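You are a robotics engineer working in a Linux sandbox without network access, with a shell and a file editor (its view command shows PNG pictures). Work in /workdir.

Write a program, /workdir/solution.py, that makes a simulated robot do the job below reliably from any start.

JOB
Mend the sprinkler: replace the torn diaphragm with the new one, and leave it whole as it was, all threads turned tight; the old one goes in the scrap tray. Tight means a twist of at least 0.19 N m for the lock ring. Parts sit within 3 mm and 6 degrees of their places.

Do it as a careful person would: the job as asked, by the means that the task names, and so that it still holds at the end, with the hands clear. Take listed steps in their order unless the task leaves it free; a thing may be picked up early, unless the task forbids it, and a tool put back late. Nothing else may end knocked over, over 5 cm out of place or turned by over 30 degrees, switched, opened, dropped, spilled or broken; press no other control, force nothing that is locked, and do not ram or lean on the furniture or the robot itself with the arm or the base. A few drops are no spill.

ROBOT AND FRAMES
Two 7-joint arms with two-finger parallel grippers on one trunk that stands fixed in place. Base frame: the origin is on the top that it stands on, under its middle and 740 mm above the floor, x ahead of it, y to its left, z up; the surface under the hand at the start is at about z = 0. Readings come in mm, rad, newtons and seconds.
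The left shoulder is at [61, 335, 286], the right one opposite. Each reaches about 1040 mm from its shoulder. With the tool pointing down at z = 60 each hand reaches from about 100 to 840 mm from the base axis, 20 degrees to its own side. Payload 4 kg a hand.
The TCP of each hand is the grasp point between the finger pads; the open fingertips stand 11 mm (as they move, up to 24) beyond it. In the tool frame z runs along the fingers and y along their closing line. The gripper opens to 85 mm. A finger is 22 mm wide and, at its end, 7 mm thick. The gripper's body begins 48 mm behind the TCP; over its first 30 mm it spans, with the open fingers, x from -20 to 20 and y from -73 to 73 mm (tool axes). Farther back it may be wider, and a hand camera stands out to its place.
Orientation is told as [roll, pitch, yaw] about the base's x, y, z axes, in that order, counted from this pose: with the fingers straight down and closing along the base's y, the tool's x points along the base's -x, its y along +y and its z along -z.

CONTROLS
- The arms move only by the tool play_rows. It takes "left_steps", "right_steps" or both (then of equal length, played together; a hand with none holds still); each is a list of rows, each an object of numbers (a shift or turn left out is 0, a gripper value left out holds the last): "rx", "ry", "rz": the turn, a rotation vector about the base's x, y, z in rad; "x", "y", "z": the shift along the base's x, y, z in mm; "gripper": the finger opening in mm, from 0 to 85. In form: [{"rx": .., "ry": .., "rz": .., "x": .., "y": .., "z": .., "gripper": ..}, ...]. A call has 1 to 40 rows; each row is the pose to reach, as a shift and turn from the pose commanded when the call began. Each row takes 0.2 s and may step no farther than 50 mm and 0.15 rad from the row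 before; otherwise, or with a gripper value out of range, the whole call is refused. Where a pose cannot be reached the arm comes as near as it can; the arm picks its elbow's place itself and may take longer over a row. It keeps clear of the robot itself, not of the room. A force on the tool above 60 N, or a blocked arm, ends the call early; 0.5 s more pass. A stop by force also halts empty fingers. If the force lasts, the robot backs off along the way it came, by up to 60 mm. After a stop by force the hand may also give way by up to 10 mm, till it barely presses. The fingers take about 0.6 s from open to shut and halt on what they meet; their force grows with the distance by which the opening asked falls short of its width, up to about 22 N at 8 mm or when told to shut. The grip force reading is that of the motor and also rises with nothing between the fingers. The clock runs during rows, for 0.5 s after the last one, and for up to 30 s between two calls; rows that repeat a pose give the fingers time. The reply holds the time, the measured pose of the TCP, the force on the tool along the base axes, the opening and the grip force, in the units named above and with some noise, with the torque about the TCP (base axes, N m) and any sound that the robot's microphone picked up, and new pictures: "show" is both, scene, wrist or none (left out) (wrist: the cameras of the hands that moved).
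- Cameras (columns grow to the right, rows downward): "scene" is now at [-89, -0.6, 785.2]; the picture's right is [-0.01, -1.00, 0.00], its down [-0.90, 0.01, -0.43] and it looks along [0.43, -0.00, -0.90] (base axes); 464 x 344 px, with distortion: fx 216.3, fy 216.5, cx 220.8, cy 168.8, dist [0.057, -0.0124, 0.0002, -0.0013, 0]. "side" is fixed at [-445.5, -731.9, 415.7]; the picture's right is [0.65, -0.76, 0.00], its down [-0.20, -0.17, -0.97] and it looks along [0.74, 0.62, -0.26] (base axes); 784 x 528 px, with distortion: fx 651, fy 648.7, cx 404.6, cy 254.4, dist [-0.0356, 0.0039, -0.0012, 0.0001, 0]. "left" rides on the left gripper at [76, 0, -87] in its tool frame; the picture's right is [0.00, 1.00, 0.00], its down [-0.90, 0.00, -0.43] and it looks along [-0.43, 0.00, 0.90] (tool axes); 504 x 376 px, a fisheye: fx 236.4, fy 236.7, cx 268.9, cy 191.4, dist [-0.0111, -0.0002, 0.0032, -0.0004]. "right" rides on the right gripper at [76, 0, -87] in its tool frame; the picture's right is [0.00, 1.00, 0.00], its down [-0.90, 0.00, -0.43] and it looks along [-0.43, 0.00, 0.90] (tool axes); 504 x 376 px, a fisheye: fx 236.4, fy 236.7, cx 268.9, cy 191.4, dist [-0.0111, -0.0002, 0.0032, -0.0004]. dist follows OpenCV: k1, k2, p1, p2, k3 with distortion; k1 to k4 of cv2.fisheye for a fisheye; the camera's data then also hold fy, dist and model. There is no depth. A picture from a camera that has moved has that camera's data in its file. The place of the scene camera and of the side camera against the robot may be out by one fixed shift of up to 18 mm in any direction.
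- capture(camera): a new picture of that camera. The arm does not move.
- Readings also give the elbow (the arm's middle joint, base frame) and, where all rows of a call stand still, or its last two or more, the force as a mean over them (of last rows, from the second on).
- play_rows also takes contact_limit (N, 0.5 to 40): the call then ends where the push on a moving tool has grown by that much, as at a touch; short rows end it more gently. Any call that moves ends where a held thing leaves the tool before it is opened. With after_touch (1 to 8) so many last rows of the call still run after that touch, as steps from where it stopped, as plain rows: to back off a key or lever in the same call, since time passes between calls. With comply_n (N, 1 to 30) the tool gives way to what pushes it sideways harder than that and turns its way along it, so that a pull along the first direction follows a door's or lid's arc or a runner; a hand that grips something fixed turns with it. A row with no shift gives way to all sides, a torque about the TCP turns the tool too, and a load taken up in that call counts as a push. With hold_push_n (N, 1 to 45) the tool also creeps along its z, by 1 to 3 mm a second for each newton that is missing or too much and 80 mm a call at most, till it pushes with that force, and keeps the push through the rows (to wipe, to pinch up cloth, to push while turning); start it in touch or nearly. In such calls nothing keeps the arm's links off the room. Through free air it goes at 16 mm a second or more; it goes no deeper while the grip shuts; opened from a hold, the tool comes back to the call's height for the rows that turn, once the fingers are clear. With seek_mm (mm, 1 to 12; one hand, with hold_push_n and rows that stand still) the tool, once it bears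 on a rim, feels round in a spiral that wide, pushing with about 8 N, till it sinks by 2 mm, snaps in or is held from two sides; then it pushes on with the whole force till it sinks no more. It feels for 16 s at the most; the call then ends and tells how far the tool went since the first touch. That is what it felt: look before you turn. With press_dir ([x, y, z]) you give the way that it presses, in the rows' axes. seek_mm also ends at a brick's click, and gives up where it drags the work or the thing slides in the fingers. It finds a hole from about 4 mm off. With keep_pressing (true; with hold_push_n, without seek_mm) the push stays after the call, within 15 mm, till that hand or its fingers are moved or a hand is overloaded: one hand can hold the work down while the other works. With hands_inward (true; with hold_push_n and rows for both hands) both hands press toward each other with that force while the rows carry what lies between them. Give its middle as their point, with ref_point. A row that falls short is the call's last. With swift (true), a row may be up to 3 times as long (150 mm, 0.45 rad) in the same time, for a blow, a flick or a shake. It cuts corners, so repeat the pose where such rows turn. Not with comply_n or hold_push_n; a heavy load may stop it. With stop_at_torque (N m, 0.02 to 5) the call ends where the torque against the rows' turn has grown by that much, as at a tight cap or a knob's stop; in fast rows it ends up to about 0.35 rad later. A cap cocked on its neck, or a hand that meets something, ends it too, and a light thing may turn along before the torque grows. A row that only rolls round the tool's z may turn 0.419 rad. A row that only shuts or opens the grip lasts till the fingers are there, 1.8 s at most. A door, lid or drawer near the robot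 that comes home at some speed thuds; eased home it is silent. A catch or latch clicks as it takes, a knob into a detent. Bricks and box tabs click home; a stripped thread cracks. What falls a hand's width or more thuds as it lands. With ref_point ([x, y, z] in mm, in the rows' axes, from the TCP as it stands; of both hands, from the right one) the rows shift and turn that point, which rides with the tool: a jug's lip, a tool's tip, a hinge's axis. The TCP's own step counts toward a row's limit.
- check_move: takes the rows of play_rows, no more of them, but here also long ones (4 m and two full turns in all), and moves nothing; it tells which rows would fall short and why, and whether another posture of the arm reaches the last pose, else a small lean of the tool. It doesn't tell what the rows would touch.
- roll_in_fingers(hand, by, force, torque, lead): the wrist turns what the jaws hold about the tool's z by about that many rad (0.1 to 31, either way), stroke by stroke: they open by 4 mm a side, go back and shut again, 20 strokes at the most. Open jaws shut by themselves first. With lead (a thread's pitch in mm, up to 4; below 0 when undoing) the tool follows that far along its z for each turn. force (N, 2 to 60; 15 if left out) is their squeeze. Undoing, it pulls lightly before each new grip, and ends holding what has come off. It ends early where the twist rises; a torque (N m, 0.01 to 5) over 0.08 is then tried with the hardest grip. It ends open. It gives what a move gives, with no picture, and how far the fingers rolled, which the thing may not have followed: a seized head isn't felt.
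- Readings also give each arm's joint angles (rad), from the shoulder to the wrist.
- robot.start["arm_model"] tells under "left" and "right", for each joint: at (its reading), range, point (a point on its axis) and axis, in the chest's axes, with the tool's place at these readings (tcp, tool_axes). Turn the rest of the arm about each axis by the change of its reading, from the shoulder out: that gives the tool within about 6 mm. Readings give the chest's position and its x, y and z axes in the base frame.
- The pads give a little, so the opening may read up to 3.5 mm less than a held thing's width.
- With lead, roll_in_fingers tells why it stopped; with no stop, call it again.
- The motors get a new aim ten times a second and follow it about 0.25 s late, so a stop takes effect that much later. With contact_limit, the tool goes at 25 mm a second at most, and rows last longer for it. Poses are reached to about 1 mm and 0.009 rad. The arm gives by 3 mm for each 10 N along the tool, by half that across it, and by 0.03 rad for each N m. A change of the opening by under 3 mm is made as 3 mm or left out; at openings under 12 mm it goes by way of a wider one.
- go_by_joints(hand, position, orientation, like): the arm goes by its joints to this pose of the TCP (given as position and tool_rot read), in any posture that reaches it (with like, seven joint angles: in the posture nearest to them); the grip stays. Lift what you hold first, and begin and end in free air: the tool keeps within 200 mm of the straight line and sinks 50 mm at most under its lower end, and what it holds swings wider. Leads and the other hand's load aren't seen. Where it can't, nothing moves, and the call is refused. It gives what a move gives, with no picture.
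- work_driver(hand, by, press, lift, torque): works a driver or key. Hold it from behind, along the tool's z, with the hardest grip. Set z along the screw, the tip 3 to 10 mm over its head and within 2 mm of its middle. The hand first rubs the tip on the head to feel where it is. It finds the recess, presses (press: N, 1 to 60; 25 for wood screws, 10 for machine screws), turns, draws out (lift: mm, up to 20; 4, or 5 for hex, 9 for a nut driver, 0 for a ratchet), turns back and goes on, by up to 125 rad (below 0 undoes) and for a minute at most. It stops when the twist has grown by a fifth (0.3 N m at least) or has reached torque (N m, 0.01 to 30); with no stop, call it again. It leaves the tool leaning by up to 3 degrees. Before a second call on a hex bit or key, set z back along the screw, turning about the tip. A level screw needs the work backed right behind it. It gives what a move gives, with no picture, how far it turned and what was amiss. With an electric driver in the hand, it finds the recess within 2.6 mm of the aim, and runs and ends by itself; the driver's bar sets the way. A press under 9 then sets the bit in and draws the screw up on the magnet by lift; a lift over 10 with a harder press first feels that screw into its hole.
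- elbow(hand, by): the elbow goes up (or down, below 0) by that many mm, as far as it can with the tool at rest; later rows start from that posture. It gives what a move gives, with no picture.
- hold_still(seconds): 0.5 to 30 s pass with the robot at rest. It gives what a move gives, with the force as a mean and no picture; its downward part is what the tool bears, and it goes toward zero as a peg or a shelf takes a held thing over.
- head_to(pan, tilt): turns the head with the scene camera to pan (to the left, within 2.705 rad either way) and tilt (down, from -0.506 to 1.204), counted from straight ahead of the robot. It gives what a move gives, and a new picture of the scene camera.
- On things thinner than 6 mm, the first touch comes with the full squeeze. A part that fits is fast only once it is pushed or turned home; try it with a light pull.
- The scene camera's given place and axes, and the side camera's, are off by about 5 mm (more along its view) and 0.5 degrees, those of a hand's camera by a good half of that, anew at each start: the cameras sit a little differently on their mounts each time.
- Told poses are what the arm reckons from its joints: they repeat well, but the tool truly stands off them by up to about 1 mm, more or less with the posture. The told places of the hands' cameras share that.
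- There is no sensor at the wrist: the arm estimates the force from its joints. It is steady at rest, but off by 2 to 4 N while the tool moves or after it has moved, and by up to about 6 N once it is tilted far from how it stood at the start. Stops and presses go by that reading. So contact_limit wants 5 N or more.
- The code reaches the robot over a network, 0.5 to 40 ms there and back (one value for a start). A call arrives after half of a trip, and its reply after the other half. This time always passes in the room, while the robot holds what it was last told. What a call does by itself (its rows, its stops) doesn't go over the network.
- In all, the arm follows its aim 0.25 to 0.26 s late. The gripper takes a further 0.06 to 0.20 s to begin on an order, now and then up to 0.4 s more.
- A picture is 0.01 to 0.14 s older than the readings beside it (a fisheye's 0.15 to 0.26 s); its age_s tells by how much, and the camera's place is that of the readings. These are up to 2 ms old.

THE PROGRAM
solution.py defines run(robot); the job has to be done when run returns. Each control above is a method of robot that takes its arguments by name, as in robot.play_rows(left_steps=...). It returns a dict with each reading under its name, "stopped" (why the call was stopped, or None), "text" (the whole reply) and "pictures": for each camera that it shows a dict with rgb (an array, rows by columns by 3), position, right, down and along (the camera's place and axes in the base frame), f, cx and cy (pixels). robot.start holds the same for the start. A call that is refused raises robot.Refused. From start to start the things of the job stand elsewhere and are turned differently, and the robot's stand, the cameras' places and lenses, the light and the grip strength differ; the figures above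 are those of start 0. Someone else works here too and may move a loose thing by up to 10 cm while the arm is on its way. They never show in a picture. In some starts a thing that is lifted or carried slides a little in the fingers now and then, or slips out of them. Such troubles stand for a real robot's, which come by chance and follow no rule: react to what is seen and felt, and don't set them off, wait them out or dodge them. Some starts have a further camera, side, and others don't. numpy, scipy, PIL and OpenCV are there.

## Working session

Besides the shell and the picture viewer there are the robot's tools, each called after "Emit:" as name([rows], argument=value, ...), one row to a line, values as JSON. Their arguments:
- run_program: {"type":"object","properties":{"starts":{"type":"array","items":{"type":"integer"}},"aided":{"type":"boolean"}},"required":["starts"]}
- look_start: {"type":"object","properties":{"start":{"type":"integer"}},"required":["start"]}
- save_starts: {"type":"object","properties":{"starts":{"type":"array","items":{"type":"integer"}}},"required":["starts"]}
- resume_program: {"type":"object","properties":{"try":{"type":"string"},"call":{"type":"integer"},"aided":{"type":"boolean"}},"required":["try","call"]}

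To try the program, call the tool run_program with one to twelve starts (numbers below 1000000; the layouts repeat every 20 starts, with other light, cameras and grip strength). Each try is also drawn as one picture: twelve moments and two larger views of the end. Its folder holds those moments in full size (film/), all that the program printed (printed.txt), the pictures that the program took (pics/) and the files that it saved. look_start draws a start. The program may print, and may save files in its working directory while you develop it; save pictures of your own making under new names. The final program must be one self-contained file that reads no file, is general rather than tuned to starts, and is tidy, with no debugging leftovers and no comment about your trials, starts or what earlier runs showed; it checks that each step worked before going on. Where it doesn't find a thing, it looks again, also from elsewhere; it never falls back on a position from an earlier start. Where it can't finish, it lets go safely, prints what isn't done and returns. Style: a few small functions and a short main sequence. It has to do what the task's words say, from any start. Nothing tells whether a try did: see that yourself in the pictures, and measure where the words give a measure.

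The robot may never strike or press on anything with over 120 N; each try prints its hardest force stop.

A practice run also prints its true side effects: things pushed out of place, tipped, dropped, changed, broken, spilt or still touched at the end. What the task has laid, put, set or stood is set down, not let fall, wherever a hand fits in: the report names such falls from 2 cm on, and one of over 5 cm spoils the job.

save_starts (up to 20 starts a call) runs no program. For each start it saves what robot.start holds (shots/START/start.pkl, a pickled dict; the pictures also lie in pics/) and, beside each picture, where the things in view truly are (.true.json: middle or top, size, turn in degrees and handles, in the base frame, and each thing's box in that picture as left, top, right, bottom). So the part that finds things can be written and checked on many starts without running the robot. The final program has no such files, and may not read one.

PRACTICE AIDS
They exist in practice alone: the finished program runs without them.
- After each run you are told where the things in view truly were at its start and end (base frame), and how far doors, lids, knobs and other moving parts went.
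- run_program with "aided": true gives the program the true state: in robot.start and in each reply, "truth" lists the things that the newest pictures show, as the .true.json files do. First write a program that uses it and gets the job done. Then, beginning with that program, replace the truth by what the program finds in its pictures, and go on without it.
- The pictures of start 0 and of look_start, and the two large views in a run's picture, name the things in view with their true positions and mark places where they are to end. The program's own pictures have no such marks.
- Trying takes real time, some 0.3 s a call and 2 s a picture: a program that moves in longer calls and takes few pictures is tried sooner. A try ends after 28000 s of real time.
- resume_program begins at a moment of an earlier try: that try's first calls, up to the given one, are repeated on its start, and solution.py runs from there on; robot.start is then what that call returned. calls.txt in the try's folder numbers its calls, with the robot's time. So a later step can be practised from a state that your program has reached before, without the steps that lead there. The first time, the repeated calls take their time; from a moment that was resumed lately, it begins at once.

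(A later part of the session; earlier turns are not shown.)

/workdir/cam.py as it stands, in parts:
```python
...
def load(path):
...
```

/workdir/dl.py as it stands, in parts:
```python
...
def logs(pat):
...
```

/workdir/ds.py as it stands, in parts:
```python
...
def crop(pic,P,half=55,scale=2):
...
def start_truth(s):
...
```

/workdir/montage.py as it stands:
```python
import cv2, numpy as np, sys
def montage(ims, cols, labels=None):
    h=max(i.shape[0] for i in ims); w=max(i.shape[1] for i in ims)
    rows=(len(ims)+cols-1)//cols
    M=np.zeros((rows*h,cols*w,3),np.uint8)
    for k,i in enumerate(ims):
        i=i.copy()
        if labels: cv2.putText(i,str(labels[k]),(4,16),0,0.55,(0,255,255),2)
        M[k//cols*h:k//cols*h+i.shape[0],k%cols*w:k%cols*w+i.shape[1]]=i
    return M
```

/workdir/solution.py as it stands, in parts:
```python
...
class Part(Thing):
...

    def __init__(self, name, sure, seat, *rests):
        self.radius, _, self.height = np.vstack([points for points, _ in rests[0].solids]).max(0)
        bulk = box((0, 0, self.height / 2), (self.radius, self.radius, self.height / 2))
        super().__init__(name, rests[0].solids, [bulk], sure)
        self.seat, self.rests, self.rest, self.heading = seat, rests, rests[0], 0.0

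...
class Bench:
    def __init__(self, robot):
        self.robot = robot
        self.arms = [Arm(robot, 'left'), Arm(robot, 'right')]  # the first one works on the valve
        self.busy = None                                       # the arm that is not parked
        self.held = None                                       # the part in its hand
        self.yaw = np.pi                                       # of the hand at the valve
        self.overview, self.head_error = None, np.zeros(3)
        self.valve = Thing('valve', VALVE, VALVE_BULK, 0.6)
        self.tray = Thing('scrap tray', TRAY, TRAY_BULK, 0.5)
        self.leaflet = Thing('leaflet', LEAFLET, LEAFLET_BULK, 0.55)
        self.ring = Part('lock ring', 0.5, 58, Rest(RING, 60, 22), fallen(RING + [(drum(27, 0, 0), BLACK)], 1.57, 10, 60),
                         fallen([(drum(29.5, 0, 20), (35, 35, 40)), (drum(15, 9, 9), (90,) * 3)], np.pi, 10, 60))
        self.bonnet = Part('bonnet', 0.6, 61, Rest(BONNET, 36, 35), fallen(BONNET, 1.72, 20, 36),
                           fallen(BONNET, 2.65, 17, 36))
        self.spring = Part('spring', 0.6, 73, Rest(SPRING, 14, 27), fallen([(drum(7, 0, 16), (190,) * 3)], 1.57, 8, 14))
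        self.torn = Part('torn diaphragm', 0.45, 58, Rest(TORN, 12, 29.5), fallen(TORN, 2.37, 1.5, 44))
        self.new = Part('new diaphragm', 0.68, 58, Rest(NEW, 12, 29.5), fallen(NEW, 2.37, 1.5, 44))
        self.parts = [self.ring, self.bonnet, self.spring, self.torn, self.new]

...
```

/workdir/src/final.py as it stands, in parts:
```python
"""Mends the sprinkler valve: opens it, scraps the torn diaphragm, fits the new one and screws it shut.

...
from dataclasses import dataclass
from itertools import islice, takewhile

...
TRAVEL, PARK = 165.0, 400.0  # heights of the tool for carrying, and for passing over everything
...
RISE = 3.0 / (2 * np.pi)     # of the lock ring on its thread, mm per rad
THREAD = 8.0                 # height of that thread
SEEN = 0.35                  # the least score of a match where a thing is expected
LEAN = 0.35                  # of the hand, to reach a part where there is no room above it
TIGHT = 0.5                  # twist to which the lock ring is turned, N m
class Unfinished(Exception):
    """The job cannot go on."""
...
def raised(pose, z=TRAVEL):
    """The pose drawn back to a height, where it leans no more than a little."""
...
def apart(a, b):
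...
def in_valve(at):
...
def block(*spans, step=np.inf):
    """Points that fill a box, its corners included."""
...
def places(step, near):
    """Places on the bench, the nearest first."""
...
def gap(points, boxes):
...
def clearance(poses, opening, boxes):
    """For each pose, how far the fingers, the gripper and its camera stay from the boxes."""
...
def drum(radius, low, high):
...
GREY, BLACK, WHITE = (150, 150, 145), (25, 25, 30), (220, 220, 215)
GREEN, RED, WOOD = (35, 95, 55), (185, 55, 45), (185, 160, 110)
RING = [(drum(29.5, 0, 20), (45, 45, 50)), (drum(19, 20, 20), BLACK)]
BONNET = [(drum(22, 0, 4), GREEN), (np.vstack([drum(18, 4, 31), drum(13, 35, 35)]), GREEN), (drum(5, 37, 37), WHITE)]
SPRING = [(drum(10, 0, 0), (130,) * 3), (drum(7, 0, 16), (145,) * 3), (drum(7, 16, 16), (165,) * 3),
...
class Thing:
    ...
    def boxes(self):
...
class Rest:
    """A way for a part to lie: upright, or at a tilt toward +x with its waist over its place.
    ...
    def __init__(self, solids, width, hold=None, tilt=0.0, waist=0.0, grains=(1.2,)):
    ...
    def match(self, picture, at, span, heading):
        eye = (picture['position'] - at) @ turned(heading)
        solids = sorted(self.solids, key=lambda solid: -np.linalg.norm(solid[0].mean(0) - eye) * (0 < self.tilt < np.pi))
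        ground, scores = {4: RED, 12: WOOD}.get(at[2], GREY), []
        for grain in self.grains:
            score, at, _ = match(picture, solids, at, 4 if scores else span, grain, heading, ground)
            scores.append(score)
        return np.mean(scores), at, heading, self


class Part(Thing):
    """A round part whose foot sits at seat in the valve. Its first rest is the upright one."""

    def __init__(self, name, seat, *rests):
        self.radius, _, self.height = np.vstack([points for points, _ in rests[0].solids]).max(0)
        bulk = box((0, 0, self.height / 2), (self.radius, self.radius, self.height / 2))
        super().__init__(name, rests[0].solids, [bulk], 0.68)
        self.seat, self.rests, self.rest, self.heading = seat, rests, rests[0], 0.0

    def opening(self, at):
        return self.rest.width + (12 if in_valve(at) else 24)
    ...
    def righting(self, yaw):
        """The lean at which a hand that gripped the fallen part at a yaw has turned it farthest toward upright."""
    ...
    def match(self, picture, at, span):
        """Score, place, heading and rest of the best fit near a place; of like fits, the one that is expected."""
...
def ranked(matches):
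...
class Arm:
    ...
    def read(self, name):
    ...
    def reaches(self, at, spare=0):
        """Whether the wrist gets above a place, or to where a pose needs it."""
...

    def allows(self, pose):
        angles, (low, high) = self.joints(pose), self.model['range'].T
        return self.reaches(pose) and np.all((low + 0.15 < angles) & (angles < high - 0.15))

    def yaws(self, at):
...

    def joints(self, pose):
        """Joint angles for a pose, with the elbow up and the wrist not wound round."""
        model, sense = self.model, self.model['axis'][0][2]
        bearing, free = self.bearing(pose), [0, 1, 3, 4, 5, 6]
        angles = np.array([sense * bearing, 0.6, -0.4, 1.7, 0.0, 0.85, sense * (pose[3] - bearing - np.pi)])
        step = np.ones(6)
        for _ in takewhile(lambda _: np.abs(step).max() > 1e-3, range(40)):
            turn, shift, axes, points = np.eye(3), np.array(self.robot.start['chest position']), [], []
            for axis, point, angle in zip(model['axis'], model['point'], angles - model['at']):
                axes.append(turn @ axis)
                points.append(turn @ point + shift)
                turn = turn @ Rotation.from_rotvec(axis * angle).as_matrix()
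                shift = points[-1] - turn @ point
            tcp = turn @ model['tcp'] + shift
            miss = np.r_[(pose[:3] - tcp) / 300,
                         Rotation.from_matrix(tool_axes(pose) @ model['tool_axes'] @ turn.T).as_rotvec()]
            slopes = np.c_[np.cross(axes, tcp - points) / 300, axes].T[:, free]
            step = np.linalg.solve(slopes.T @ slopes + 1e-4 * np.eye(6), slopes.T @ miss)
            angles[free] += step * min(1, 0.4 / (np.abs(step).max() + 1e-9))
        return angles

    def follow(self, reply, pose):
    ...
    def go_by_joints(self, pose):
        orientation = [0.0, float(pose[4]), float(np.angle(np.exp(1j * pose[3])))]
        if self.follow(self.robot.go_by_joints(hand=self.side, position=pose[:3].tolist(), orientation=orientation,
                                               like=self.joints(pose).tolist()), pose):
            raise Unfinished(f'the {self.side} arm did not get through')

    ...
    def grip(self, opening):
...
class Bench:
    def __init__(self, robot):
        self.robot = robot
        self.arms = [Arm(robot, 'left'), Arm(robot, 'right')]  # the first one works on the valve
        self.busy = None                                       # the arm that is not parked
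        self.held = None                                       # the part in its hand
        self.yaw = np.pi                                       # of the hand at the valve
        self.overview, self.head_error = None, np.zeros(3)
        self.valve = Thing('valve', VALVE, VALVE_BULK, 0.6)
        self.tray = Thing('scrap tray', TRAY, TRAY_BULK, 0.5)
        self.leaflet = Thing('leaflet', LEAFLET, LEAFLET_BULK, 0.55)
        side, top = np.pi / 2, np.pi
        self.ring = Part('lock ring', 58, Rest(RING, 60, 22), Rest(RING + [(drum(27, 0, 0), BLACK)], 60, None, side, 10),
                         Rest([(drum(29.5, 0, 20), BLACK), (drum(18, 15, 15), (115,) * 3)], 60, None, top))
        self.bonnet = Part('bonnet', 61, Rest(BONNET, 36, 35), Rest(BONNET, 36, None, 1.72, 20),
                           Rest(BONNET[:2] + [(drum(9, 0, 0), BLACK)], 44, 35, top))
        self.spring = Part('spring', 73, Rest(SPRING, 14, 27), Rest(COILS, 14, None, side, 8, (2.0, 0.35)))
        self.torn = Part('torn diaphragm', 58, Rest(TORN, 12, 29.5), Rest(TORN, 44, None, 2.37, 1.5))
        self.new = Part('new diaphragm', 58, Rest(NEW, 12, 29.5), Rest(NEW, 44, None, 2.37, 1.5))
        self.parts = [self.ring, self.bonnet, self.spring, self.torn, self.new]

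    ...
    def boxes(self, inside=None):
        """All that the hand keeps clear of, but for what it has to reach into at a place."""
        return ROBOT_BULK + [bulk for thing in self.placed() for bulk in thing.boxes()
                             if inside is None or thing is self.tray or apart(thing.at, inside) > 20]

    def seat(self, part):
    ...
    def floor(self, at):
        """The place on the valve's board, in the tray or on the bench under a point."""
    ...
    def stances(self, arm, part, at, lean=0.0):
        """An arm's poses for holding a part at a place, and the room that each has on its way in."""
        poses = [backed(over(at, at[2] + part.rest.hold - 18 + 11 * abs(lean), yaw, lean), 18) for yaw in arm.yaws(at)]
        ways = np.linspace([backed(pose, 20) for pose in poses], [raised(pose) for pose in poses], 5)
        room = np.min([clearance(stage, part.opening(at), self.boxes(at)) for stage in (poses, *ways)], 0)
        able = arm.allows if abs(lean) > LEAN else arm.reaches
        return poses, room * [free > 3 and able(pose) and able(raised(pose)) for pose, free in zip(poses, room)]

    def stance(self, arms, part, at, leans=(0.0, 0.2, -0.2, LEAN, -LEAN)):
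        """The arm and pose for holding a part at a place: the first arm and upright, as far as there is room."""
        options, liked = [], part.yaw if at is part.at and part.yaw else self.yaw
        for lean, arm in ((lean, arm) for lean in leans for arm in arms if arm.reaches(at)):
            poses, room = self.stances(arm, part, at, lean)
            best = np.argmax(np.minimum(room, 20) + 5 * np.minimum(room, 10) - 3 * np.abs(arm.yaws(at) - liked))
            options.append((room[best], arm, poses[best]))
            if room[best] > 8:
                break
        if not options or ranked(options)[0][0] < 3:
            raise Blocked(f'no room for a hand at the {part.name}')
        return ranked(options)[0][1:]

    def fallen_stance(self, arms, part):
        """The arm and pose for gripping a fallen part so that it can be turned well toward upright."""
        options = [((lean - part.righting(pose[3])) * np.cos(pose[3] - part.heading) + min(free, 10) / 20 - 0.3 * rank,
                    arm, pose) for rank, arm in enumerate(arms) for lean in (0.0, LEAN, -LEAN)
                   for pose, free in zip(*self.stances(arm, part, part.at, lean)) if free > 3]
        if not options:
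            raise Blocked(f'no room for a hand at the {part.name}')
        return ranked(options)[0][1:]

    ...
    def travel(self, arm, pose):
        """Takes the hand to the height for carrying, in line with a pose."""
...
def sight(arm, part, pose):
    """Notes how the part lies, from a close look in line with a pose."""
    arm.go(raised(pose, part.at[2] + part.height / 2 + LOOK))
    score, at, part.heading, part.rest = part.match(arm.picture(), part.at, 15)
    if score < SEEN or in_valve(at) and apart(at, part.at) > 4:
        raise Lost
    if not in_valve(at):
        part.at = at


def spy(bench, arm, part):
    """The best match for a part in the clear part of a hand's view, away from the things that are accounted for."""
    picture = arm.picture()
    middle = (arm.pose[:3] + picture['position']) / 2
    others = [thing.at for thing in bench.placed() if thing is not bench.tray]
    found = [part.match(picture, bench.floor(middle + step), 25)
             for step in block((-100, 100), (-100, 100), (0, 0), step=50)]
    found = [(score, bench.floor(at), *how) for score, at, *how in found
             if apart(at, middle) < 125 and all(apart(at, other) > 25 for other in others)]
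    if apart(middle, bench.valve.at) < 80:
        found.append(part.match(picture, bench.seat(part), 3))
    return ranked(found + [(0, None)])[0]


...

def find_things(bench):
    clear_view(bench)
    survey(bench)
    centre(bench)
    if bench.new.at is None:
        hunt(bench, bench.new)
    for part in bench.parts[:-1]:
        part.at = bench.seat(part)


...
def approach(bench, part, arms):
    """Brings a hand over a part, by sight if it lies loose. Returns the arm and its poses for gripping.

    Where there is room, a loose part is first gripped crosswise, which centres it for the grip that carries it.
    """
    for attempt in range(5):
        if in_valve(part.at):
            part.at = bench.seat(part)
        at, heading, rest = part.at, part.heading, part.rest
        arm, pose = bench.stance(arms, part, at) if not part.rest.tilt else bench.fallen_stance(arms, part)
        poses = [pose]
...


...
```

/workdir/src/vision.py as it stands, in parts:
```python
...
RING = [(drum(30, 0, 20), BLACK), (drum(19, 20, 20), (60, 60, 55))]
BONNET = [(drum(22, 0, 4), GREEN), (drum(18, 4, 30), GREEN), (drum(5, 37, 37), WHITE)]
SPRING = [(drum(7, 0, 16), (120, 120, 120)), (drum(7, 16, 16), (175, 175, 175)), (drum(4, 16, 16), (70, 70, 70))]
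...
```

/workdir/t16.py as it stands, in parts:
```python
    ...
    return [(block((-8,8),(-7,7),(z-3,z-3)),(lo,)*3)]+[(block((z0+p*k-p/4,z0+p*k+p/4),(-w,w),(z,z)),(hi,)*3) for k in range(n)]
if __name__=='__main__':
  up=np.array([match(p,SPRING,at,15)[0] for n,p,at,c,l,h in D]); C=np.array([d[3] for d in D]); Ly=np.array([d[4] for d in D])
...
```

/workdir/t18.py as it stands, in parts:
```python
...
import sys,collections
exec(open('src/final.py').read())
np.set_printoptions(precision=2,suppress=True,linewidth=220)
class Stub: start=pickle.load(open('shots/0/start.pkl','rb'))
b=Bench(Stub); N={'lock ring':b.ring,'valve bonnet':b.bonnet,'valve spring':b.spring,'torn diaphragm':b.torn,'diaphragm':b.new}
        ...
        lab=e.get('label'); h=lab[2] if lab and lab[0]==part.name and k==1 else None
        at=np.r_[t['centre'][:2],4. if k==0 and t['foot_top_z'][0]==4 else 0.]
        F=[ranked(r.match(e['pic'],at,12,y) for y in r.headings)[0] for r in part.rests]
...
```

```bash
cd /workdir && cp src/final.py src/final_mid.py && python3 - <<'P'
import re
s=open('src/final.py').read()
def rep(a,b,n=1):
    global s
    assert s.count(a)==n,(s.count(a),a)
    s=s.replace(a,b)
# arm: posture
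rep('''    def allows(self, pose):
        angles, (low, high) = self.joints(pose), self.model['range'].T
        return self.reaches(pose) and np.all((low + 0.15 < angles) & (angles < high - 0.15))
''','''    def allows(self, pose, boxes):
        """Whether the joints allow a pose, with the forearm clear of the boxes."""
        if abs(pose[4]) <= LEAN or not self.reaches(pose):
            return self.reaches(pose)
        (angles, points), (low, high) = self.posture(pose), self.model['range'].T
        return (np.all((low + 0.15 < angles) & (angles < high - 0.15))
                and gap(np.linspace(points[3], points[5], 12), boxes).min() > 90)
''')
rep('''    def joints(self, pose):
        """Joint angles for a pose, with the elbow up and the wrist not wound round."""''','''    def posture(self, pose):
        """The angles and places of the joints for a pose, with the elbow up and the wrist not wound round."""''')
rep('''            angles[free] += step * min(1, 0.4 / (np.abs(step).max() + 1e-9))
        return angles
''','''            angles[free] += step * min(1, 0.4 / (np.abs(step).max() + 1e-9))
        return angles, points
''')
rep("like=self.joints(pose).tolist()","like=self.posture(pose)[0].tolist()")
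rep('''        room = np.min([clearance(stage, part.opening(at), self.boxes(at)) for stage in (poses, *ways)], 0)
        able = arm.allows if abs(lean) > LEAN else arm.reaches
        return poses, room * [free > 3 and able(pose) and able(raised(pose)) for pose, free in zip(poses, room)]
''','''        boxes = self.boxes(at)
        room = np.min([clearance(stage, part.opening(at), boxes) for stage in (poses, *ways)], 0)
        return poses, room * [free > 3 and arm.allows(pose, boxes) and arm.reaches(raised(pose))
                              for pose, free in zip(poses, room)]
''')
rep('''        options = [((lean - part.righting(pose[3])) * np.cos(pose[3] - part.heading) + min(free, 10) / 20 - 0.3 * rank,
                    arm, pose) for rank, arm in enumerate(arms) for lean in (0.0, LEAN, -LEAN)
                   for pose, free in zip(*self.stances(arm, part, part.at, lean)) if free > 3]
        if not options:
''','''        options = []
        for lean, arm in product((0.0, LEAN, -LEAN, 0.6, -0.6), arms):
            for pose, room in zip(*self.stances(arm, part, part.at, lean)):
                along = part.along(pose[3])
                turn = min((lean - part.righting(pose[3])) * along, part.rest.tilt - 0.3)
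                if room > 3:
                    options.append((turn + abs(along) + min(room, 10) / 20 - 0.3 * arms.index(arm), arm, pose))
        if not options:
''')
rep("from itertools import islice, takewhile","from itertools import islice, product, takewhile")
rep("for lean, arm in ((lean, arm) for lean in leans for arm in arms if arm.reaches(at)):","for lean, arm in product(leans, [arm for arm in arms if arm.reaches(at)]):")
rep("BONNET = [(drum(22, 0, 4), GREEN), (np.vstack([drum(18, 4, 31), drum(13, 35, 35)]), GREEN), (drum(5, 37, 37), WHITE)]","BONNET = [(drum(22, 0, 4), GREEN), (drum(18, 4, 30), GREEN), (drum(5, 37, 37), WHITE)]")
open('src/final.py','w').write(s)
P
python3 t18.py bonnet ring
```

```text
lock ring 0 False 25 score [0.7  0.75 0.78 0.86] margin [0.1  0.11 0.13] pos [2.25 5.34] head 
lock ring 0 True 18 score [0.7  0.76 0.82 0.87] margin [0.09 0.12 0.14] pos [0.63 1.38] head 
lock ring 1 False 5 score [0.7  0.7  0.76 0.77] margin [0.33 0.4  0.51] pos [1.97 3.31] head 
lock ring 1 True 5 score [0.7  0.74 0.76 0.79] margin [0.35 0.39 0.42] pos [0.8  1.57] head 
lock ring 2 False 12 score [0.67 0.72 0.76 0.84] margin [-0.    0.01  0.06] pos [1.28 2.32] head 
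lock ring 2 True 13 score [0.65 0.68 0.73 0.79] margin [-0.05 -0.03  0.01] pos [0.82 1.66] head 
valve bonnet 0 False 19 score [0.75 0.79 0.83 0.86] margin [0.35 0.39 0.41] pos [2.43 5.92] head 
valve bonnet 0 True 16 score [0.8  0.82 0.86 0.9 ] margin [0.37 0.39 0.4 ] pos [0.68 1.22] head 
valve bonnet 1 False 15 score [0.46 0.51 0.63 0.74] margin [0.06 0.17 0.26] pos [2.68 4.39] head [8. 8. 9. 9. 9.]
valve bonnet 1 True 15 score [0.45 0.5  0.57 0.73] margin [0.08 0.14 0.19] pos [2.49 9.57] head [ 8.  9.  9. 96. 98.]
valve bonnet 2 False 6 score [0.7  0.71 0.75 0.8 ] margin [0.33 0.34 0.36] pos [3.43 4.6 ] head 
valve bonnet 2 True 6 score [0.68 0.69 0.75 0.8 ] margin [0.2  0.26 0.28] pos [4.3  5.18] head 
valve spring 0 False 11 score [0.53 0.57 0.64 0.83] margin [0.05 0.14 0.29] pos [1.89 5.  ] head 
valve spring 0 True 19 score [0.54 0.6  0.72 0.78] margin [0.1  0.16 0.27] pos [2.25 3.91] head 
valve spring 1 False 25 score [0.34 0.41 0.45 0.54] margin [-0.1   0.01  0.08] pos [1.64 4.74] head [178. 178. 178. 178. 178.]
valve spring 1 True 18 score [0.45 0.5  0.56 0.72] margin [0.09 0.11 0.19] pos [1.49 3.03] head [178. 178. 178. 178. 178.]
```

```bash
cd /workdir && python3 - <<'P'
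from dl import *
from montage import montage
ims={0:[],1:[],2:[]}
for n,L in logs('02[3-5]_*'):
    for e in L:
        t=e['truth'].get('lock ring')
        if not t or e['pose'] is None or e['side']=='scene' or t['centre'][2]>35: continue
        close=e['pose'][2]<120
        if np.hypot(*(np.array(t['centre'][:2])-e['pose'][:2]))>(15 if close else 60): continue
        k=0 if t['tilt']<10 else 2 if t['tilt']>170 else 1
        if close or k==2: ims[k].append(crop(e['pic'],np.array(t['centre'],float),45,2))
print({k:len(v) for k,v in ims.items()})
cv2.imwrite('v/a.png',montage([cv2.resize(i,(180,180)) for i in ims[0][:7]+ims[2][:14]+ims[1][:7]],7))
P
```

```text
{0: 5, 1: 5, 2: 25}
```

View /workdir/v/a.png

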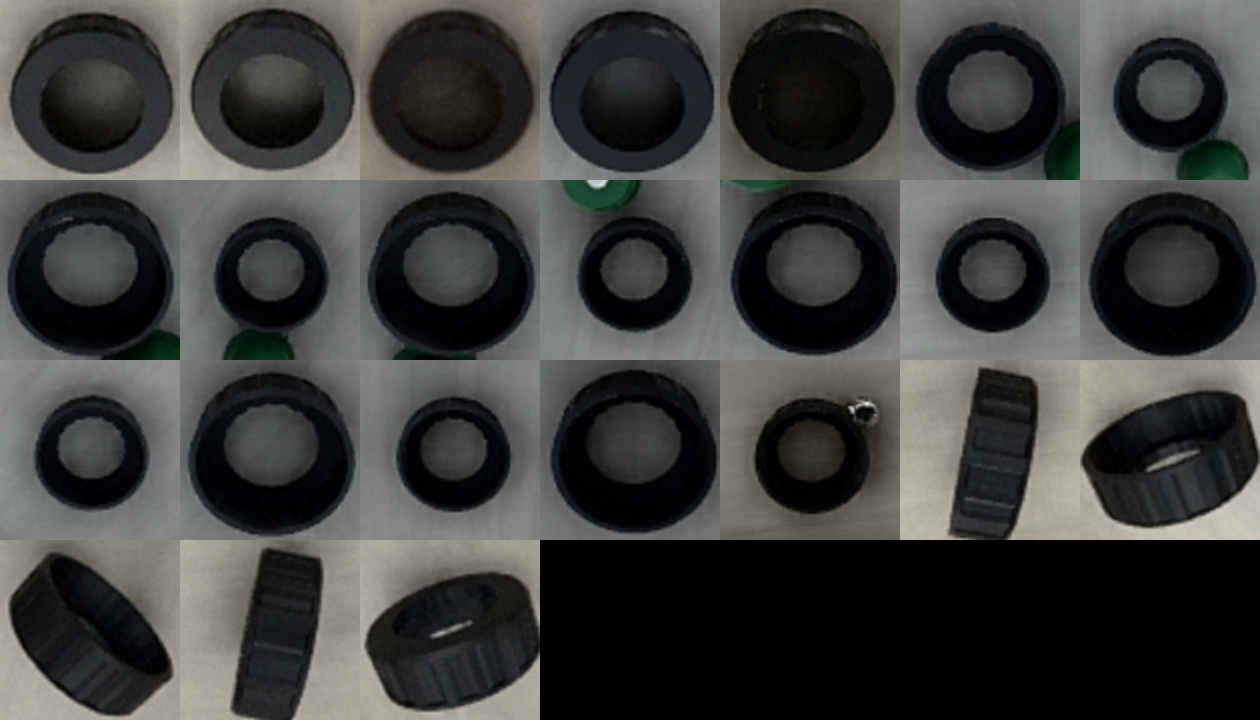

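```bash
cd /workdir && cat > t19.py <<'P'
from dl import *
exec(open('src/final.py').read())
np.set_printoptions(precision=2,suppress=True,linewidth=220)
D={0:[],2:[]}
for n,L in logs('02[1-5]_*'):
    for e in L:
        t=e['truth'].get('lock ring')
        if not t or e['pose'] is None or e['side']=='scene' or t['centre'][2]>35: continue
        close=e['pose'][2]<120
        if not close or np.hypot(*(np.array(t['centre'][:2])-e['pose'][:2]))>15: continue
        k=0 if t['tilt']<10 else 2 if t['tilt']>170 else 1
        if k in D: D[k].append((e['pic'],np.r_[t['centre'][:2],0.]))
print(len(D[0]),len(D[2]))
up=Rest(RING,60,22)
U={k:np.array([up.match(p,a,12,0.)[0] for p,a in D[k]]) for k in D}
for r in (17,18,19):
  for z in (15,17,20):
    for c in (115,135,150):
        dn=Rest([(drum(29.5, 0, 20), BLACK), (drum(r, z, z), (c,) * 3)], 60, None, np.pi)
        S={k:np.array([dn.match(p,a,12,0.)[0] for p,a in D[k]]) for k in D}
        print(r,z,c,'up margin',np.percentile(U[0]-S[0],[0,50]),'down margin',np.percentile(S[2]-U[2],[0,50]),'down score',np.percentile(S[2],[0,50]))
P
python3 t19.py
```

```text
38 13
17 15 115 up margin [0.08 0.12] down margin [-0.04  0.03] down score [0.67 0.74]
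17 15 135 up margin [0.11 0.16] down margin [-0.06  0.01] down score [0.65 0.73]
17 15 150 up margin [0.13 0.19] down margin [-0.09 -0.01] down score [0.63 0.7 ]
17 17 115 up margin [0.09 0.12] down margin [-0.03  0.03] down score [0.67 0.74]
17 17 135 up margin [0.12 0.16] down margin [-0.06  0.01] down score [0.65 0.73]
17 17 150 up margin [0.14 0.19] down margin [-0.08 -0.01] down score [0.63 0.7 ]
17 20 115 up margin [0.09 0.13] down margin [-0.04  0.01] down score [0.66 0.73]
17 20 135 up margin [0.12 0.16] down margin [-0.07 -0.01] down score [0.64 0.71]
17 20 150 up margin [0.14 0.19] down margin [-0.09 -0.03] down score [0.62 0.69]
18 15 115 up margin [0.08 0.13] down margin [-0.05  0.01] down score [0.65 0.73]
18 15 135 up margin [0.11 0.17] down margin [-0.08 -0.01] down score [0.63 0.71]
18 15 150 up margin [0.13 0.2 ] down margin [-0.1  -0.03] down score [0.61 0.68]
18 17 115 up margin [0.09 0.13] down margin [-0.04  0.01] down score [0.66 0.74]
18 17 135 up margin [0.11 0.17] down margin [-0.07 -0.01] down score [0.63 0.71]
18 17 150 up margin [0.13 0.2 ] down margin [-0.1  -0.03] down score [0.61 0.69]
18 20 115 up margin [0.09 0.13] down margin [-0.05  0.  ] down score [0.65 0.72]
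18 20 135 up margin [0.11 0.17] down margin [-0.07 -0.02] down score [0.62 0.7 ]
18 20 150 up margin [0.14 0.2 ] down margin [-0.1  -0.04] down score [0.6  0.67]
19 15 115 up margin [0.08 0.14] down margin [-0.07 -0.03] down score [0.62 0.7 ]
19 15 135 up margin [0.1  0.18] down margin [-0.11 -0.06] down score [0.59 0.67]
19 15 150 up margin [0.13 0.21] down margin [-0.13 -0.08] down score [0.57 0.65]
19 17 115 up margin [0.08 0.14] down margin [-0.07 -0.02] down score [0.63 0.71]
19 17 135 up margin [0.11 0.18] down margin [-0.1  -0.05] down score [0.6  0.68]
19 17 150 up margin [0.13 0.21] down margin [-0.12 -0.07] down score [0.58 0.65]
19 20 115 up margin [0.09 0.14] down margin [-0.07 -0.02] down score [0.63 0.7 ]
19 20 135 up margin [0.12 0.17] down margin [-0.1  -0.04] down score [0.6  0.67]
19 20 150 up margin [0.14 0.2 ] down margin [-0.12 -0.07] down score [0.58 0.65]
```

```bash
cd /workdir && sed -i 's/for r in (17,18,19)/for r in (15,16,17)/; s/for z in (15,17,20)/for z in (16,)/; s/for c in (115,135,150)/for c in (70,85,100)/' t19.py && python3 t19.py
```

```text
38 13
15 16 70 up margin [0.04 0.05] down margin [0.   0.03] down score [0.63 0.76]
15 16 85 up margin [0.05 0.07] down margin [-0.01  0.03] down score [0.64 0.75]
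15 16 100 up margin [0.06 0.09] down margin [-0.02  0.03] down score [0.64 0.74]
16 16 70 up margin [0.04 0.05] down margin [0.   0.04] down score [0.65 0.76]
16 16 85 up margin [0.05 0.07] down margin [-0.    0.04] down score [0.66 0.76]
16 16 100 up margin [0.06 0.09] down margin [-0.01  0.04] down score [0.67 0.74]
17 16 70 up margin [0.03 0.06] down margin [0.   0.05] down score [0.66 0.76]
17 16 85 up margin [0.05 0.08] down margin [-0.    0.05] down score [0.67 0.75]
17 16 100 up margin [0.07 0.1 ] down margin [-0.02  0.04] down score [0.68 0.74]
```

```bash
cd /workdir && sed -i 's/(drum(18, 15, 15), (115,) \* 3)/(drum(17, 16, 16), (95,) * 3)/' src/final.py && cat > t20.py <<'P'
# true and false candidates in hover pictures
from dl import *
import sys,collections
from multiprocessing import Pool
exec(open('src/final.py').read())
cv2.setNumThreads(1)
class Stub: start=pickle.load(open('shots/0/start.pkl','rb'))
P=[]
for n,L in logs('02[0-5]_*'):
    H=[e for e in L if e['pose'] is not None and e['side']!='scene' and e['pose'][2]>150]
    P+=[(n,e) for e in H[::max(1,len(H)//16)]]
def one(k):
    n,e=P[k]; b=Bench(Stub); N={'lock ring':b.ring,'valve bonnet':b.bonnet,'valve spring':b.spring,'torn diaphragm':b.torn,'diaphragm':b.new}
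    T=start_truth(int(n.split('start')[1])%20)
    for th,m in ((b.valve,'lock ring'),(b.tray,'scrap tray'),(b.leaflet,'leaflet')):
        t=e['truth'].get(m,T[m]) if th is b.tray else T[m]
        th.at=np.r_[t['centre'][:2],0.]; th.yaw=np.radians(t['yaw'])
    out=[]; pic=e['pic']; middle=(e['pose'][:3]+pic['position'])/2
    for name,part in N.items():
        for m,p in N.items():
            t=e['truth'].get(m); p.at=None if not t or p is part else np.r_[t['centre'][:2],max(0,t['foot_top_z'][0])]
        t=e['truth'].get(name)
        for step in block((-100,100),(-100,100),(0,0),step=50):
            s,at,h,rest=part.match(pic,b.floor(middle+step),25); at=b.floor(at)
            room=gap(np.linspace(at+[0,0,15],pic['position'],40),b.boxes()).min()
            near=gap(at[None]+[0,0,5],b.boxes())[0]
            d=apart(at,t['centre']) if t else 999
            out.append((k,name,s,room,near,at,d,part.rests.index(rest),t['centre'][2] if t else -1,t['tilt'] if t else -1,apart(at,middle)))
    return out
if __name__=='__main__':
    print(len(P))
    with Pool(2) as p: R=sum(p.map(one,range(len(P))),[])
    pickle.dump((R,[(n,e['pic']) for n,e in P]),open('t20.pkl','wb'))
P
time python3 t20.py
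```

```text
149
Still running in the background as job /tmp/bash_jobs.1000/9d8cb565cbf2 (pid 5368).
```

```bash
cd /workdir; cat /tmp/bash_jobs.1000/9d8cb565cbf2/rc /tmp/bash_jobs.1000/9d8cb565cbf2/stderr 2>&1; ls -la t20.pkl; ps aux | grep t20 | head
```

```text
0

real	20m45.215s
user	40m30.184s
sys	0m0.581s
-rw-r--r-- 1 agent agent 88014490 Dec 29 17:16 t20.pkl
agent     5710  0.0  0.0   4320  2656 ?        S    17:17   0:00 grep t20
```

```bash
cd /workdir && cat > t21.py <<'P'
from dl import *
from montage import montage
np.set_printoptions(precision=2,suppress=True,linewidth=220)
R,P=pickle.load(open('t20.pkl','rb'))
import collections
ims=[]
for name in ('lock ring','valve bonnet','valve spring','torn diaphragm','diaphragm'):
    r=[x for x in R if x[1]==name]
    tr=collections.defaultdict(float)
    for k,_,s,room,near,at,d,rest,z,tilt,off in r:
        if d<14 and 0<z<40 and off<125: tr[k,tilt>10]=max(tr[k,tilt>10],s)
    print(name,'true up',np.sort([v for (k,t),v in tr.items() if not t])[:6],'fallen',np.sort([v for (k,t),v in tr.items() if t])[:6])
    for lab,sel in (('hidden',lambda x:x[3]<=2),('2-12',lambda x:2<x[3]<=12),('12-25',lambda x:12<x[3]<=25),('25-40',lambda x:25<x[3]<=40),('free',lambda x:x[3]>40)):
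        f=sorted([x for x in r if x[6]>45 and sel(x) and x[10]<125],key=lambda x:-x[2])
        print('   ',lab,len(f),np.array([x[2] for x in f[:6]]),'>0.35:',sum(x[2]>.35 for x in f))
        if lab in('25-40','free'): ims+=[cv2.resize(crop(P[x[0]][1],x[5]+[0,0,8],30,2),(120,120)) for x in f[:5]]
cv2.imwrite('v/a.png',montage(ims,10))
P
python3 t21.py
```

```text
lock ring true up [0.35 0.36 0.39 0.5  0.53 0.53] fallen [0.51 0.65 0.67 0.67 0.68 0.69]
    hidden 566 [0.54 0.53 0.53 0.53 0.5  0.5 ] >0.35: 137
    2-12 387 [0.49 0.47 0.47 0.47 0.46 0.46] >0.35: 140
    12-25 453 [0.51 0.51 0.5  0.49 0.48 0.47] >0.35: 132
    25-40 313 [0.37 0.36 0.36 0.36 0.34 0.34] >0.35: 4
    free 673 [0.52 0.51 0.5  0.47 0.47 0.46] >0.35: 25
valve bonnet true up [0.41 0.42 0.46 0.7  0.7  0.73] fallen [0.5  0.5  0.51 0.51 0.53 0.55]
    hidden 706 [0.62 0.62 0.6  0.6  0.53 0.51] >0.35: 143
    2-12 280 [0.42 0.4  0.38 0.38 0.38 0.38] >0.35: 13
    12-25 604 [0.43 0.42 0.42 0.42 0.42 0.42] >0.35: 82
    25-40 408 [0.41 0.41 0.4  0.4  0.4  0.4 ] >0.35: 49
    free 579 [0.34 0.33 0.33 0.32 0.32 0.32] >0.35: 0
valve spring true up [0.4  0.42 0.49 0.53 0.54 0.56] fallen [0.34 0.41 0.42 0.44 0.44 0.44]
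    hidden 940 [0.51 0.5  0.5  0.49 0.49 0.48] >0.35: 113
    2-12 704 [0.46 0.44 0.43 0.43 0.43 0.42] >0.35: 61
    12-25 145 [0.56 0.55 0.54 0.5  0.5  0.49] >0.35: 19
    25-40 180 [0.53 0.53 0.52 0.52 0.52 0.49] >0.35: 7
    free 759 [0.54 0.53 0.53 0.52 0.52 0.52] >0.35: 39
torn diaphragm true up [0.61 0.62 0.62 0.63 0.64 0.66] fallen []
    hidden 805 [0.89 0.87 0.71 0.71 0.71 0.7 ] >0.35: 393
    2-12 350 [0.42 0.41 0.37 0.37 0.37 0.36] >0.35: 8
    12-25 679 [0.36 0.36 0.35 0.35 0.35 0.34] >0.35: 2
    25-40 181 [0.28 0.28 0.27 0.27 0.26 0.26] >0.35: 0
    free 641 [0.41 0.38 0.37 0.37 0.37 0.35] >0.35: 9
diaphragm true up [0.81 0.81 0.83 0.84 0.85 0.85] fallen [0.66 0.72 0.79 0.8  0.85]
    hidden 865 [0.68 0.58 0.58 0.56 0.54 0.54] >0.35: 349
    2-12 393 [0.4  0.4  0.4  0.4  0.39 0.38] >0.35: 25
    12-25 645 [0.38 0.37 0.37 0.36 0.36 0.35] >0.35: 8
    25-40 121 [0.28 0.26 0.26 0.2  0.2  0.2 ] >0.35: 0
    free 602 [0.37 0.36 0.36 0.35 0.35 0.33] >0.35: 4
```

View /workdir/v/a.png

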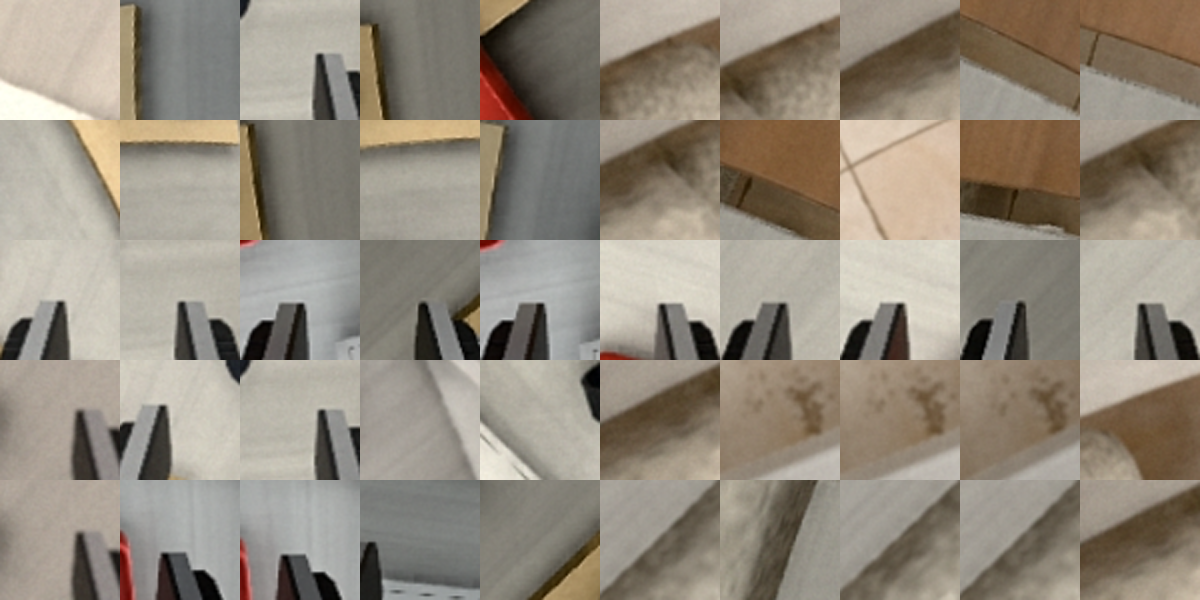

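```bash
cd /workdir && ./rep.sh 022 | cut -c1-200; cat > t22.py <<'P'
# true and false matches at the seat
from dl import *
import sys,collections
exec(open('src/final.py').read())
np.set_printoptions(precision=2,suppress=True,linewidth=220)
class Stub: start=pickle.load(open('shots/0/start.pkl','rb'))
b=Bench(Stub); N={'torn diaphragm':b.torn,'diaphragm':b.new,'valve spring':b.spring,'valve bonnet':b.bonnet,'lock ring':b.ring}
R=collections.defaultdict(list)
for n,L in logs('02[0-5]_*'):
    T=start_truth(int(n.split('start')[1])%20); b.valve.at=np.r_[T['lock ring']['centre'][:2],0.]
    for e in L:
        if e['pose'] is None or e['side']=='scene': continue
        middle=(e['pose'][:3]+e['pic']['position'])/2
        if apart(middle,b.valve.at)>80: continue
        inside=[m for m in N if m in e['truth'] and apart(e['truth'][m]['centre'],b.valve.at)<25 and 45<e['truth'][m]['centre'][2]<95]
        top=inside[-1] if inside else 'empty'
        for m,p in N.items():
            if m!=top and m in inside: continue
            s,at,*_=p.match(e['pic'],b.seat(p),22)
            R[m,top,e['pose'][2]>160].append((s,apart(at,b.valve.at)))
for k in sorted(R):
    v=np.array(R[k]); print('TRUE ' if k[0]==k[1] else '     ',k,len(v),np.percentile(v[:,0],[0,50,100]),np.percentile(v[:,1],[50,100]))
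P
python3 t22.py
```

```text
022_start20 567.1 [160.27 19.91 0. left minfit 0.54 | new+0.3 spr+5.0 spr-2.8 bon-0.3 loc-0.1 |
022_start30 484.5 [259.82 69.97 0. left minfit 0.57 | new-0.5 spr-3.4 bon-0.9 loc+0.6 |
022_start34 492.4 [259.79 119.85 0. left minfit 0.56 | new+0.1 spr-3.0 bon-0.4 loc+0.3 |
022_start35 589.9 [259.9 120.03 0. left minfit 0.37 | new+3.7 | lower:Lost@327.4 HUNT-new 578.5 NOTE play_rows ['left hand out of reach, approached as far as 578.5 REFUSED go_by_joints it found no way
022_start38 798.1 [109.77 -29.97 0. left minfit 0.49 | new+2.9 new-1.2 spr-2.5 bon+0.0 loc+15.0 loc+0.7 | lower:Blocked@253.3 lower:Blocked@260.6 lower:Blocked@392.1 lower:Blocked@399.2 lower:Blocked@
022_start39 541.1 [209.99 70.31 0. left minfit 0.14 | new+3.2 new-0.7 spr-1.6 bon+0.0 loc-0.1 | tor-down+5.8 take:Lost@268.3 HUNT-new
TRUE  ('diaphragm', 'diaphragm', np.False_) 15 [0.48 0.6  0.68] [1.62 3.43]
TRUE  ('diaphragm', 'diaphragm', np.True_) 2 [0.59 0.59 0.6 ] [1.73 1.76]
      ('diaphragm', 'empty', np.True_) 3 [0.11 0.12 0.13] [12.3  13.79]
      ('diaphragm', 'lock ring', np.False_) 117 [0.14 0.19 0.26] [17.59 26.26]
      ('diaphragm', 'lock ring', np.True_) 1 [0.17 0.17 0.17] [21.45 21.45]
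      ('diaphragm', 'torn diaphragm', np.False_) 2 [0.14 0.15 0.16] [20.89 22.57]
      ('diaphragm', 'torn diaphragm', np.True_) 4 [0.12 0.16 0.19] [16.8  19.28]
      ('diaphragm', 'valve spring', np.True_) 5 [0.1  0.14 0.18] [14.06 18.61]
      ('lock ring', 'diaphragm', np.False_) 15 [0.19 0.22 0.3 ] [14.63 18.36]
      ('lock ring', 'diaphragm', np.True_) 2 [0.19 0.19 0.2 ] [13.86 18.25]
      ('lock ring', 'empty', np.True_) 3 [0.19 0.2  0.23] [ 8.76 13.8 ]
TRUE  ('lock ring', 'lock ring', np.False_) 139 [0.48 0.6  0.81] [2.   8.75]
TRUE  ('lock ring', 'lock ring', np.True_) 1 [0.77 0.77 0.77] [1.6 1.6]
      ('lock ring', 'torn diaphragm', np.False_) 2 [0.25 0.26 0.27] [17.82 18.23]
      ('lock ring', 'torn diaphragm', np.True_) 4 [0.19 0.21 0.22] [11.3  17.49]
      ('lock ring', 'valve bonnet', np.False_) 12 [0.42 0.45 0.5 ] [1.04 2.45]
      ('lock ring', 'valve spring', np.False_) 12 [0.18 0.21 0.26] [ 8.02 17.64]
      ('lock ring', 'valve spring', np.True_) 5 [0.2  0.24 0.32] [11.94 13.45]
      ('torn diaphragm', 'diaphragm', np.False_) 15 [0.1  0.15 0.19] [13.1  14.22]
      ('torn diaphragm', 'diaphragm', np.True_) 2 [0.13 0.13 0.13] [22.11 30.62]
      ('torn diaphragm', 'empty', np.True_) 3 [0.11 0.13 0.14] [28.5  29.81]
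      ('torn diaphragm', 'lock ring', np.False_) 139 [0.14 0.18 0.22] [ 5.52 24.78]
      ('torn diaphragm', 'lock ring', np.True_) 1 [0.21 0.21 0.21] [8.03 8.03]
TRUE  ('torn diaphragm', 'torn diaphragm', np.False_) 2 [0.41 0.46 0.51] [1.99 2.3 ]
TRUE  ('torn diaphragm', 'torn diaphragm', np.True_) 4 [0.33 0.39 0.47] [ 8.56 17.11]
      ('torn diaphragm', 'valve bonnet', np.False_) 12 [0.13 0.16 0.18] [ 8.61 29.67]
      ('torn diaphragm', 'valve spring', np.False_) 12 [0.11 0.13 0.19] [13.68 25.43]
      ('valve bonnet', 'diaphragm', np.False_) 15 [0.25 0.29 0.32] [11.95 31.81]
      ('valve bonnet', 'diaphragm', np.True_) 2 [0.25 0.26 0.26] [ 8.34 10.29]
      ('valve bonnet', 'empty', np.True_) 3 [0.15 0.24 0.24] [21.72 26.18]
      ('valve bonnet', 'torn diaphragm', np.False_) 2 [0.19 0.2  0.21] [11.3  20.35]
      ('valve bonnet', 'torn diaphragm', np.True_) 4 [0.19 0.22 0.27] [26.33 29.5 ]
TRUE  ('valve bonnet', 'valve bonnet', np.False_) 12 [0.59 0.63 0.77] [0.67 2.32]
      ('valve bonnet', 'valve spring', np.False_) 12 [0.22 0.33 0.36] [ 7.45 18.48]
      ('valve bonnet', 'valve spring', np.True_) 5 [0.19 0.19 0.27] [10.3  31.78]
      ('valve spring', 'diaphragm', np.False_) 15 [0.2  0.26 0.42] [25.84 32.56]
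      ('valve spring', 'diaphragm', np.True_) 2 [0.24 0.25 0.27] [28.54 29.03]
      ('valve spring', 'empty', np.True_) 3 [0.29 0.3  0.31] [29.46 29.56]
      ('valve spring', 'lock ring', np.False_) 139 [0.21 0.31 0.38] [15.91 33.  ]
      ('valve spring', 'lock ring', np.True_) 1 [0.28 0.28 0.28] [16.83 16.83]
      ('valve spring', 'torn diaphragm', np.False_) 2 [0.27 0.3  0.34] [20.2  23.89]
      ('valve spring', 'torn diaphragm', np.True_) 4 [0.23 0.3  0.32] [24.8 29.2]
      ('valve spring', 'valve bonnet', np.False_) 12 [0.23 0.33 0.37] [16.55 33.14]
TRUE  ('valve spring', 'valve spring', np.False_) 12 [0.53 0.57 0.61] [0.83 2.97]
TRUE  ('valve spring', 'valve spring', np.True_) 5 [0.33 0.36 0.39] [13.62 16.43]
```

```bash
cd /workdir && python3 - <<'P'
s=open('src/final.py').read()
def rep(a,b,n=1):
    global s
    assert s.count(a)==n,(s.count(a),a)
    s=s.replace(a,b)
i=s.index('def spy(bench'); j=s.index('def find_things')
s=s[:i]+'''def spy(bench, part, view):
    """The matches for a part in a hand's view down on a place, but for those that lie within or behind other things."""
    arms = sorted(bench.arms, key=lambda arm: arm is not bench.busy)
    try:
        arm, pose = bench.stance(arms, part, np.r_[view[:2], TRAVEL - part.rest.hold], [0.0])
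        bench.travel(arm, pose)
    except Blocked:
        return []
    arm.grip(85)
    picture = arm.picture()
    middle, found = (pose[:3] + picture['position']) / 2, []
    for step in block((-100, 100), (-100, 100), (0, 0), step=50):
        score, at, *how = part.match(picture, bench.floor(middle + step), 25)
        if apart(at, middle) < 125 and gap(np.linspace(at + [0, 0, 15], picture['position']), bench.boxes()).min() > 2:
            found.append((score, bench.floor(at), *how))
    if apart(middle, bench.valve.at) < 80:
        found += [part.match(picture, bench.seat(part), 2), part.match(picture, bench.valve.at + [0, 0, RIM], 20)]
    return ranked(found)


def hunt(bench, part):
    """Looks for a part at ever farther places from where the hand missed it, and checks each find from close by."""
    missed, part.at, bench.held = bench.busy.pose, None, None
    views = [(view, part.sure - 0.05) for view in (missed, *places(120, missed))] + [(bench.valve.at, 0.3)]
    for view, least in views:
        for score, at, heading, rest in spy(bench, part, view):
            if score > least and sum(apart(at, other) < 20 for other in part.leads) < 3:
                part.leads.append(at)
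                part.at, part.heading, part.rest = at, heading, rest
                with suppress(Lost, Blocked):
                    return approach(bench, part, bench.arms)
                part.at = None
    raise Unfinished(f'the {part.name} is nowhere to be seen and reached')


'''+s[j:]
rep("THREAD = 8.0                 # height of that thread\n","THREAD = 8.0                 # height of that thread\nRIM = 62.0                   # height of a part that lies in the valve's mouth off its seat\n")
rep('''    def __init__(self, name, seat, *rests):''','''    def __init__(self, name, sure, seat, *rests):''')
rep("super().__init__(name, rests[0].solids, [bulk], 0.68)","super().__init__(name, rests[0].solids, [bulk], sure)")
rep("        self.seat, self.rests, self.rest, self.heading = seat, rests, rests[0], 0.0\n","        self.seat, self.rests, self.rest, self.heading = seat, rests, rests[0], 0.0\n        self.leads = []  # the places that hunts for it have led to\n")
rep("Part('lock ring', 58,","Part('lock ring', 0.58, 58,")
rep("Part('bonnet', 61,","Part('bonnet', 0.44, 61,")
rep("Part('spring', 73,","Part('spring', 0.4, 73,")
rep("Part('torn diaphragm', 58,","Part('torn diaphragm', 0.45, 58,")
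rep("Part('new diaphragm', 58,","Part('new diaphragm', 0.5, 58,")
rep("if inside is None or thing is self.tray or apart(thing.at, inside) > 20]","if inside is None or thing in (self.tray, self.leaflet) or apart(thing.at, inside) > 25]")
rep("    if score < SEEN or in_valve(at) and apart(at, part.at) > 4:\n","    if (score < SEEN or apart(at, part.at) > 4) if in_valve(at) else score < part.sure:\n")
rep("        if in_valve(part.at):\n            part.at = bench.seat(part)\n","        if in_valve(part.at) and apart(part.at, bench.valve.at) < 5:\n            part.at = bench.seat(part)\n")
open('src/final.py','w').write(s)
P
grep -n "sure" src/final.py; grep -h "= search" runs/022_*/trace.txt | cut -c1-100 | head -30
```

```text
161:    sure: float  # the least score of a match that comes from a search
196:    def __init__(self, name, sure, seat, *rests):
199:        super().__init__(name, rests[0].solids, [bulk], sure)
575:                if score > thing.sure:
584:    """Measures the valve's axis, and with it the errors of the cameras, from three turns of the hand above it."""
612:    if (score < SEEN or apart(at, part.at) > 4) if in_valve(at) else score < part.sure:
641:    views = [(view, part.sure - 0.05) for view in (missed, *places(120, missed))] + [(bench.valve.at, 0.3)]
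  20.2   = search (0.76,[156.24   5.26   0.  ],4.71)
  20.2   = search (0.75,[ 282.12 -194.91    0.  ],1.56)
  20.2   = search (0.72,[398.81 128.01   0.  ],4.50)
  20.2   = search (0.93,[ 122.28 -219.4     0.  ],0.08)
  20.8   = search (0.73,[265.57  80.21   0.  ],4.71)
  20.8   = search (0.73,[ 394.   -117.71    0.  ],1.59)
  20.8   = search (0.70,[583.14 220.     0.  ],4.76)
  20.8   = search (0.85,[ 206.93 -120.53    0.  ],-0.08)
  20.3   = search (0.72,[253.93 123.53   0.  ],4.71)
  20.3   = search (0.67,[378.05 -72.56   0.  ],1.56)
  20.3   = search (0.65,[588.86 100.23   0.  ],4.79)
  20.3   = search (0.85,[396.23 151.51   0.  ],-0.03)
  20.6   = search (0.72,[266.8   97.75   0.  ],4.71)
  20.6   = search (0.62,[ 391.81 -101.96    0.  ],1.56)
  20.6   = search (0.64,[550.81 195.44   0.  ],4.74)
  20.6   = search (0.91,[ 163.76 -146.02    0.  ],-0.08)
  19.3   = search (0.70,[125.57 -32.28   0.  ],4.71)
  19.3   = search (0.75,[ 252.4  -232.25    0.  ],1.56)
  19.3   = search (0.69,[336.92  85.04   0.  ],4.63)
  19.3   = search (0.92,[  10.34 -209.64    0.  ],-0.08)
  19.9   = search (0.73,[194.17  61.86   0.  ],4.73)
  19.9   = search (0.69,[ 321.44 -135.31    0.  ],1.56)
  19.9   = search (0.69,[425.69 183.63   0.  ],5.02)
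  19.9   = search (0.90,[ 121.08 -157.06    0.  ],0.08)
```

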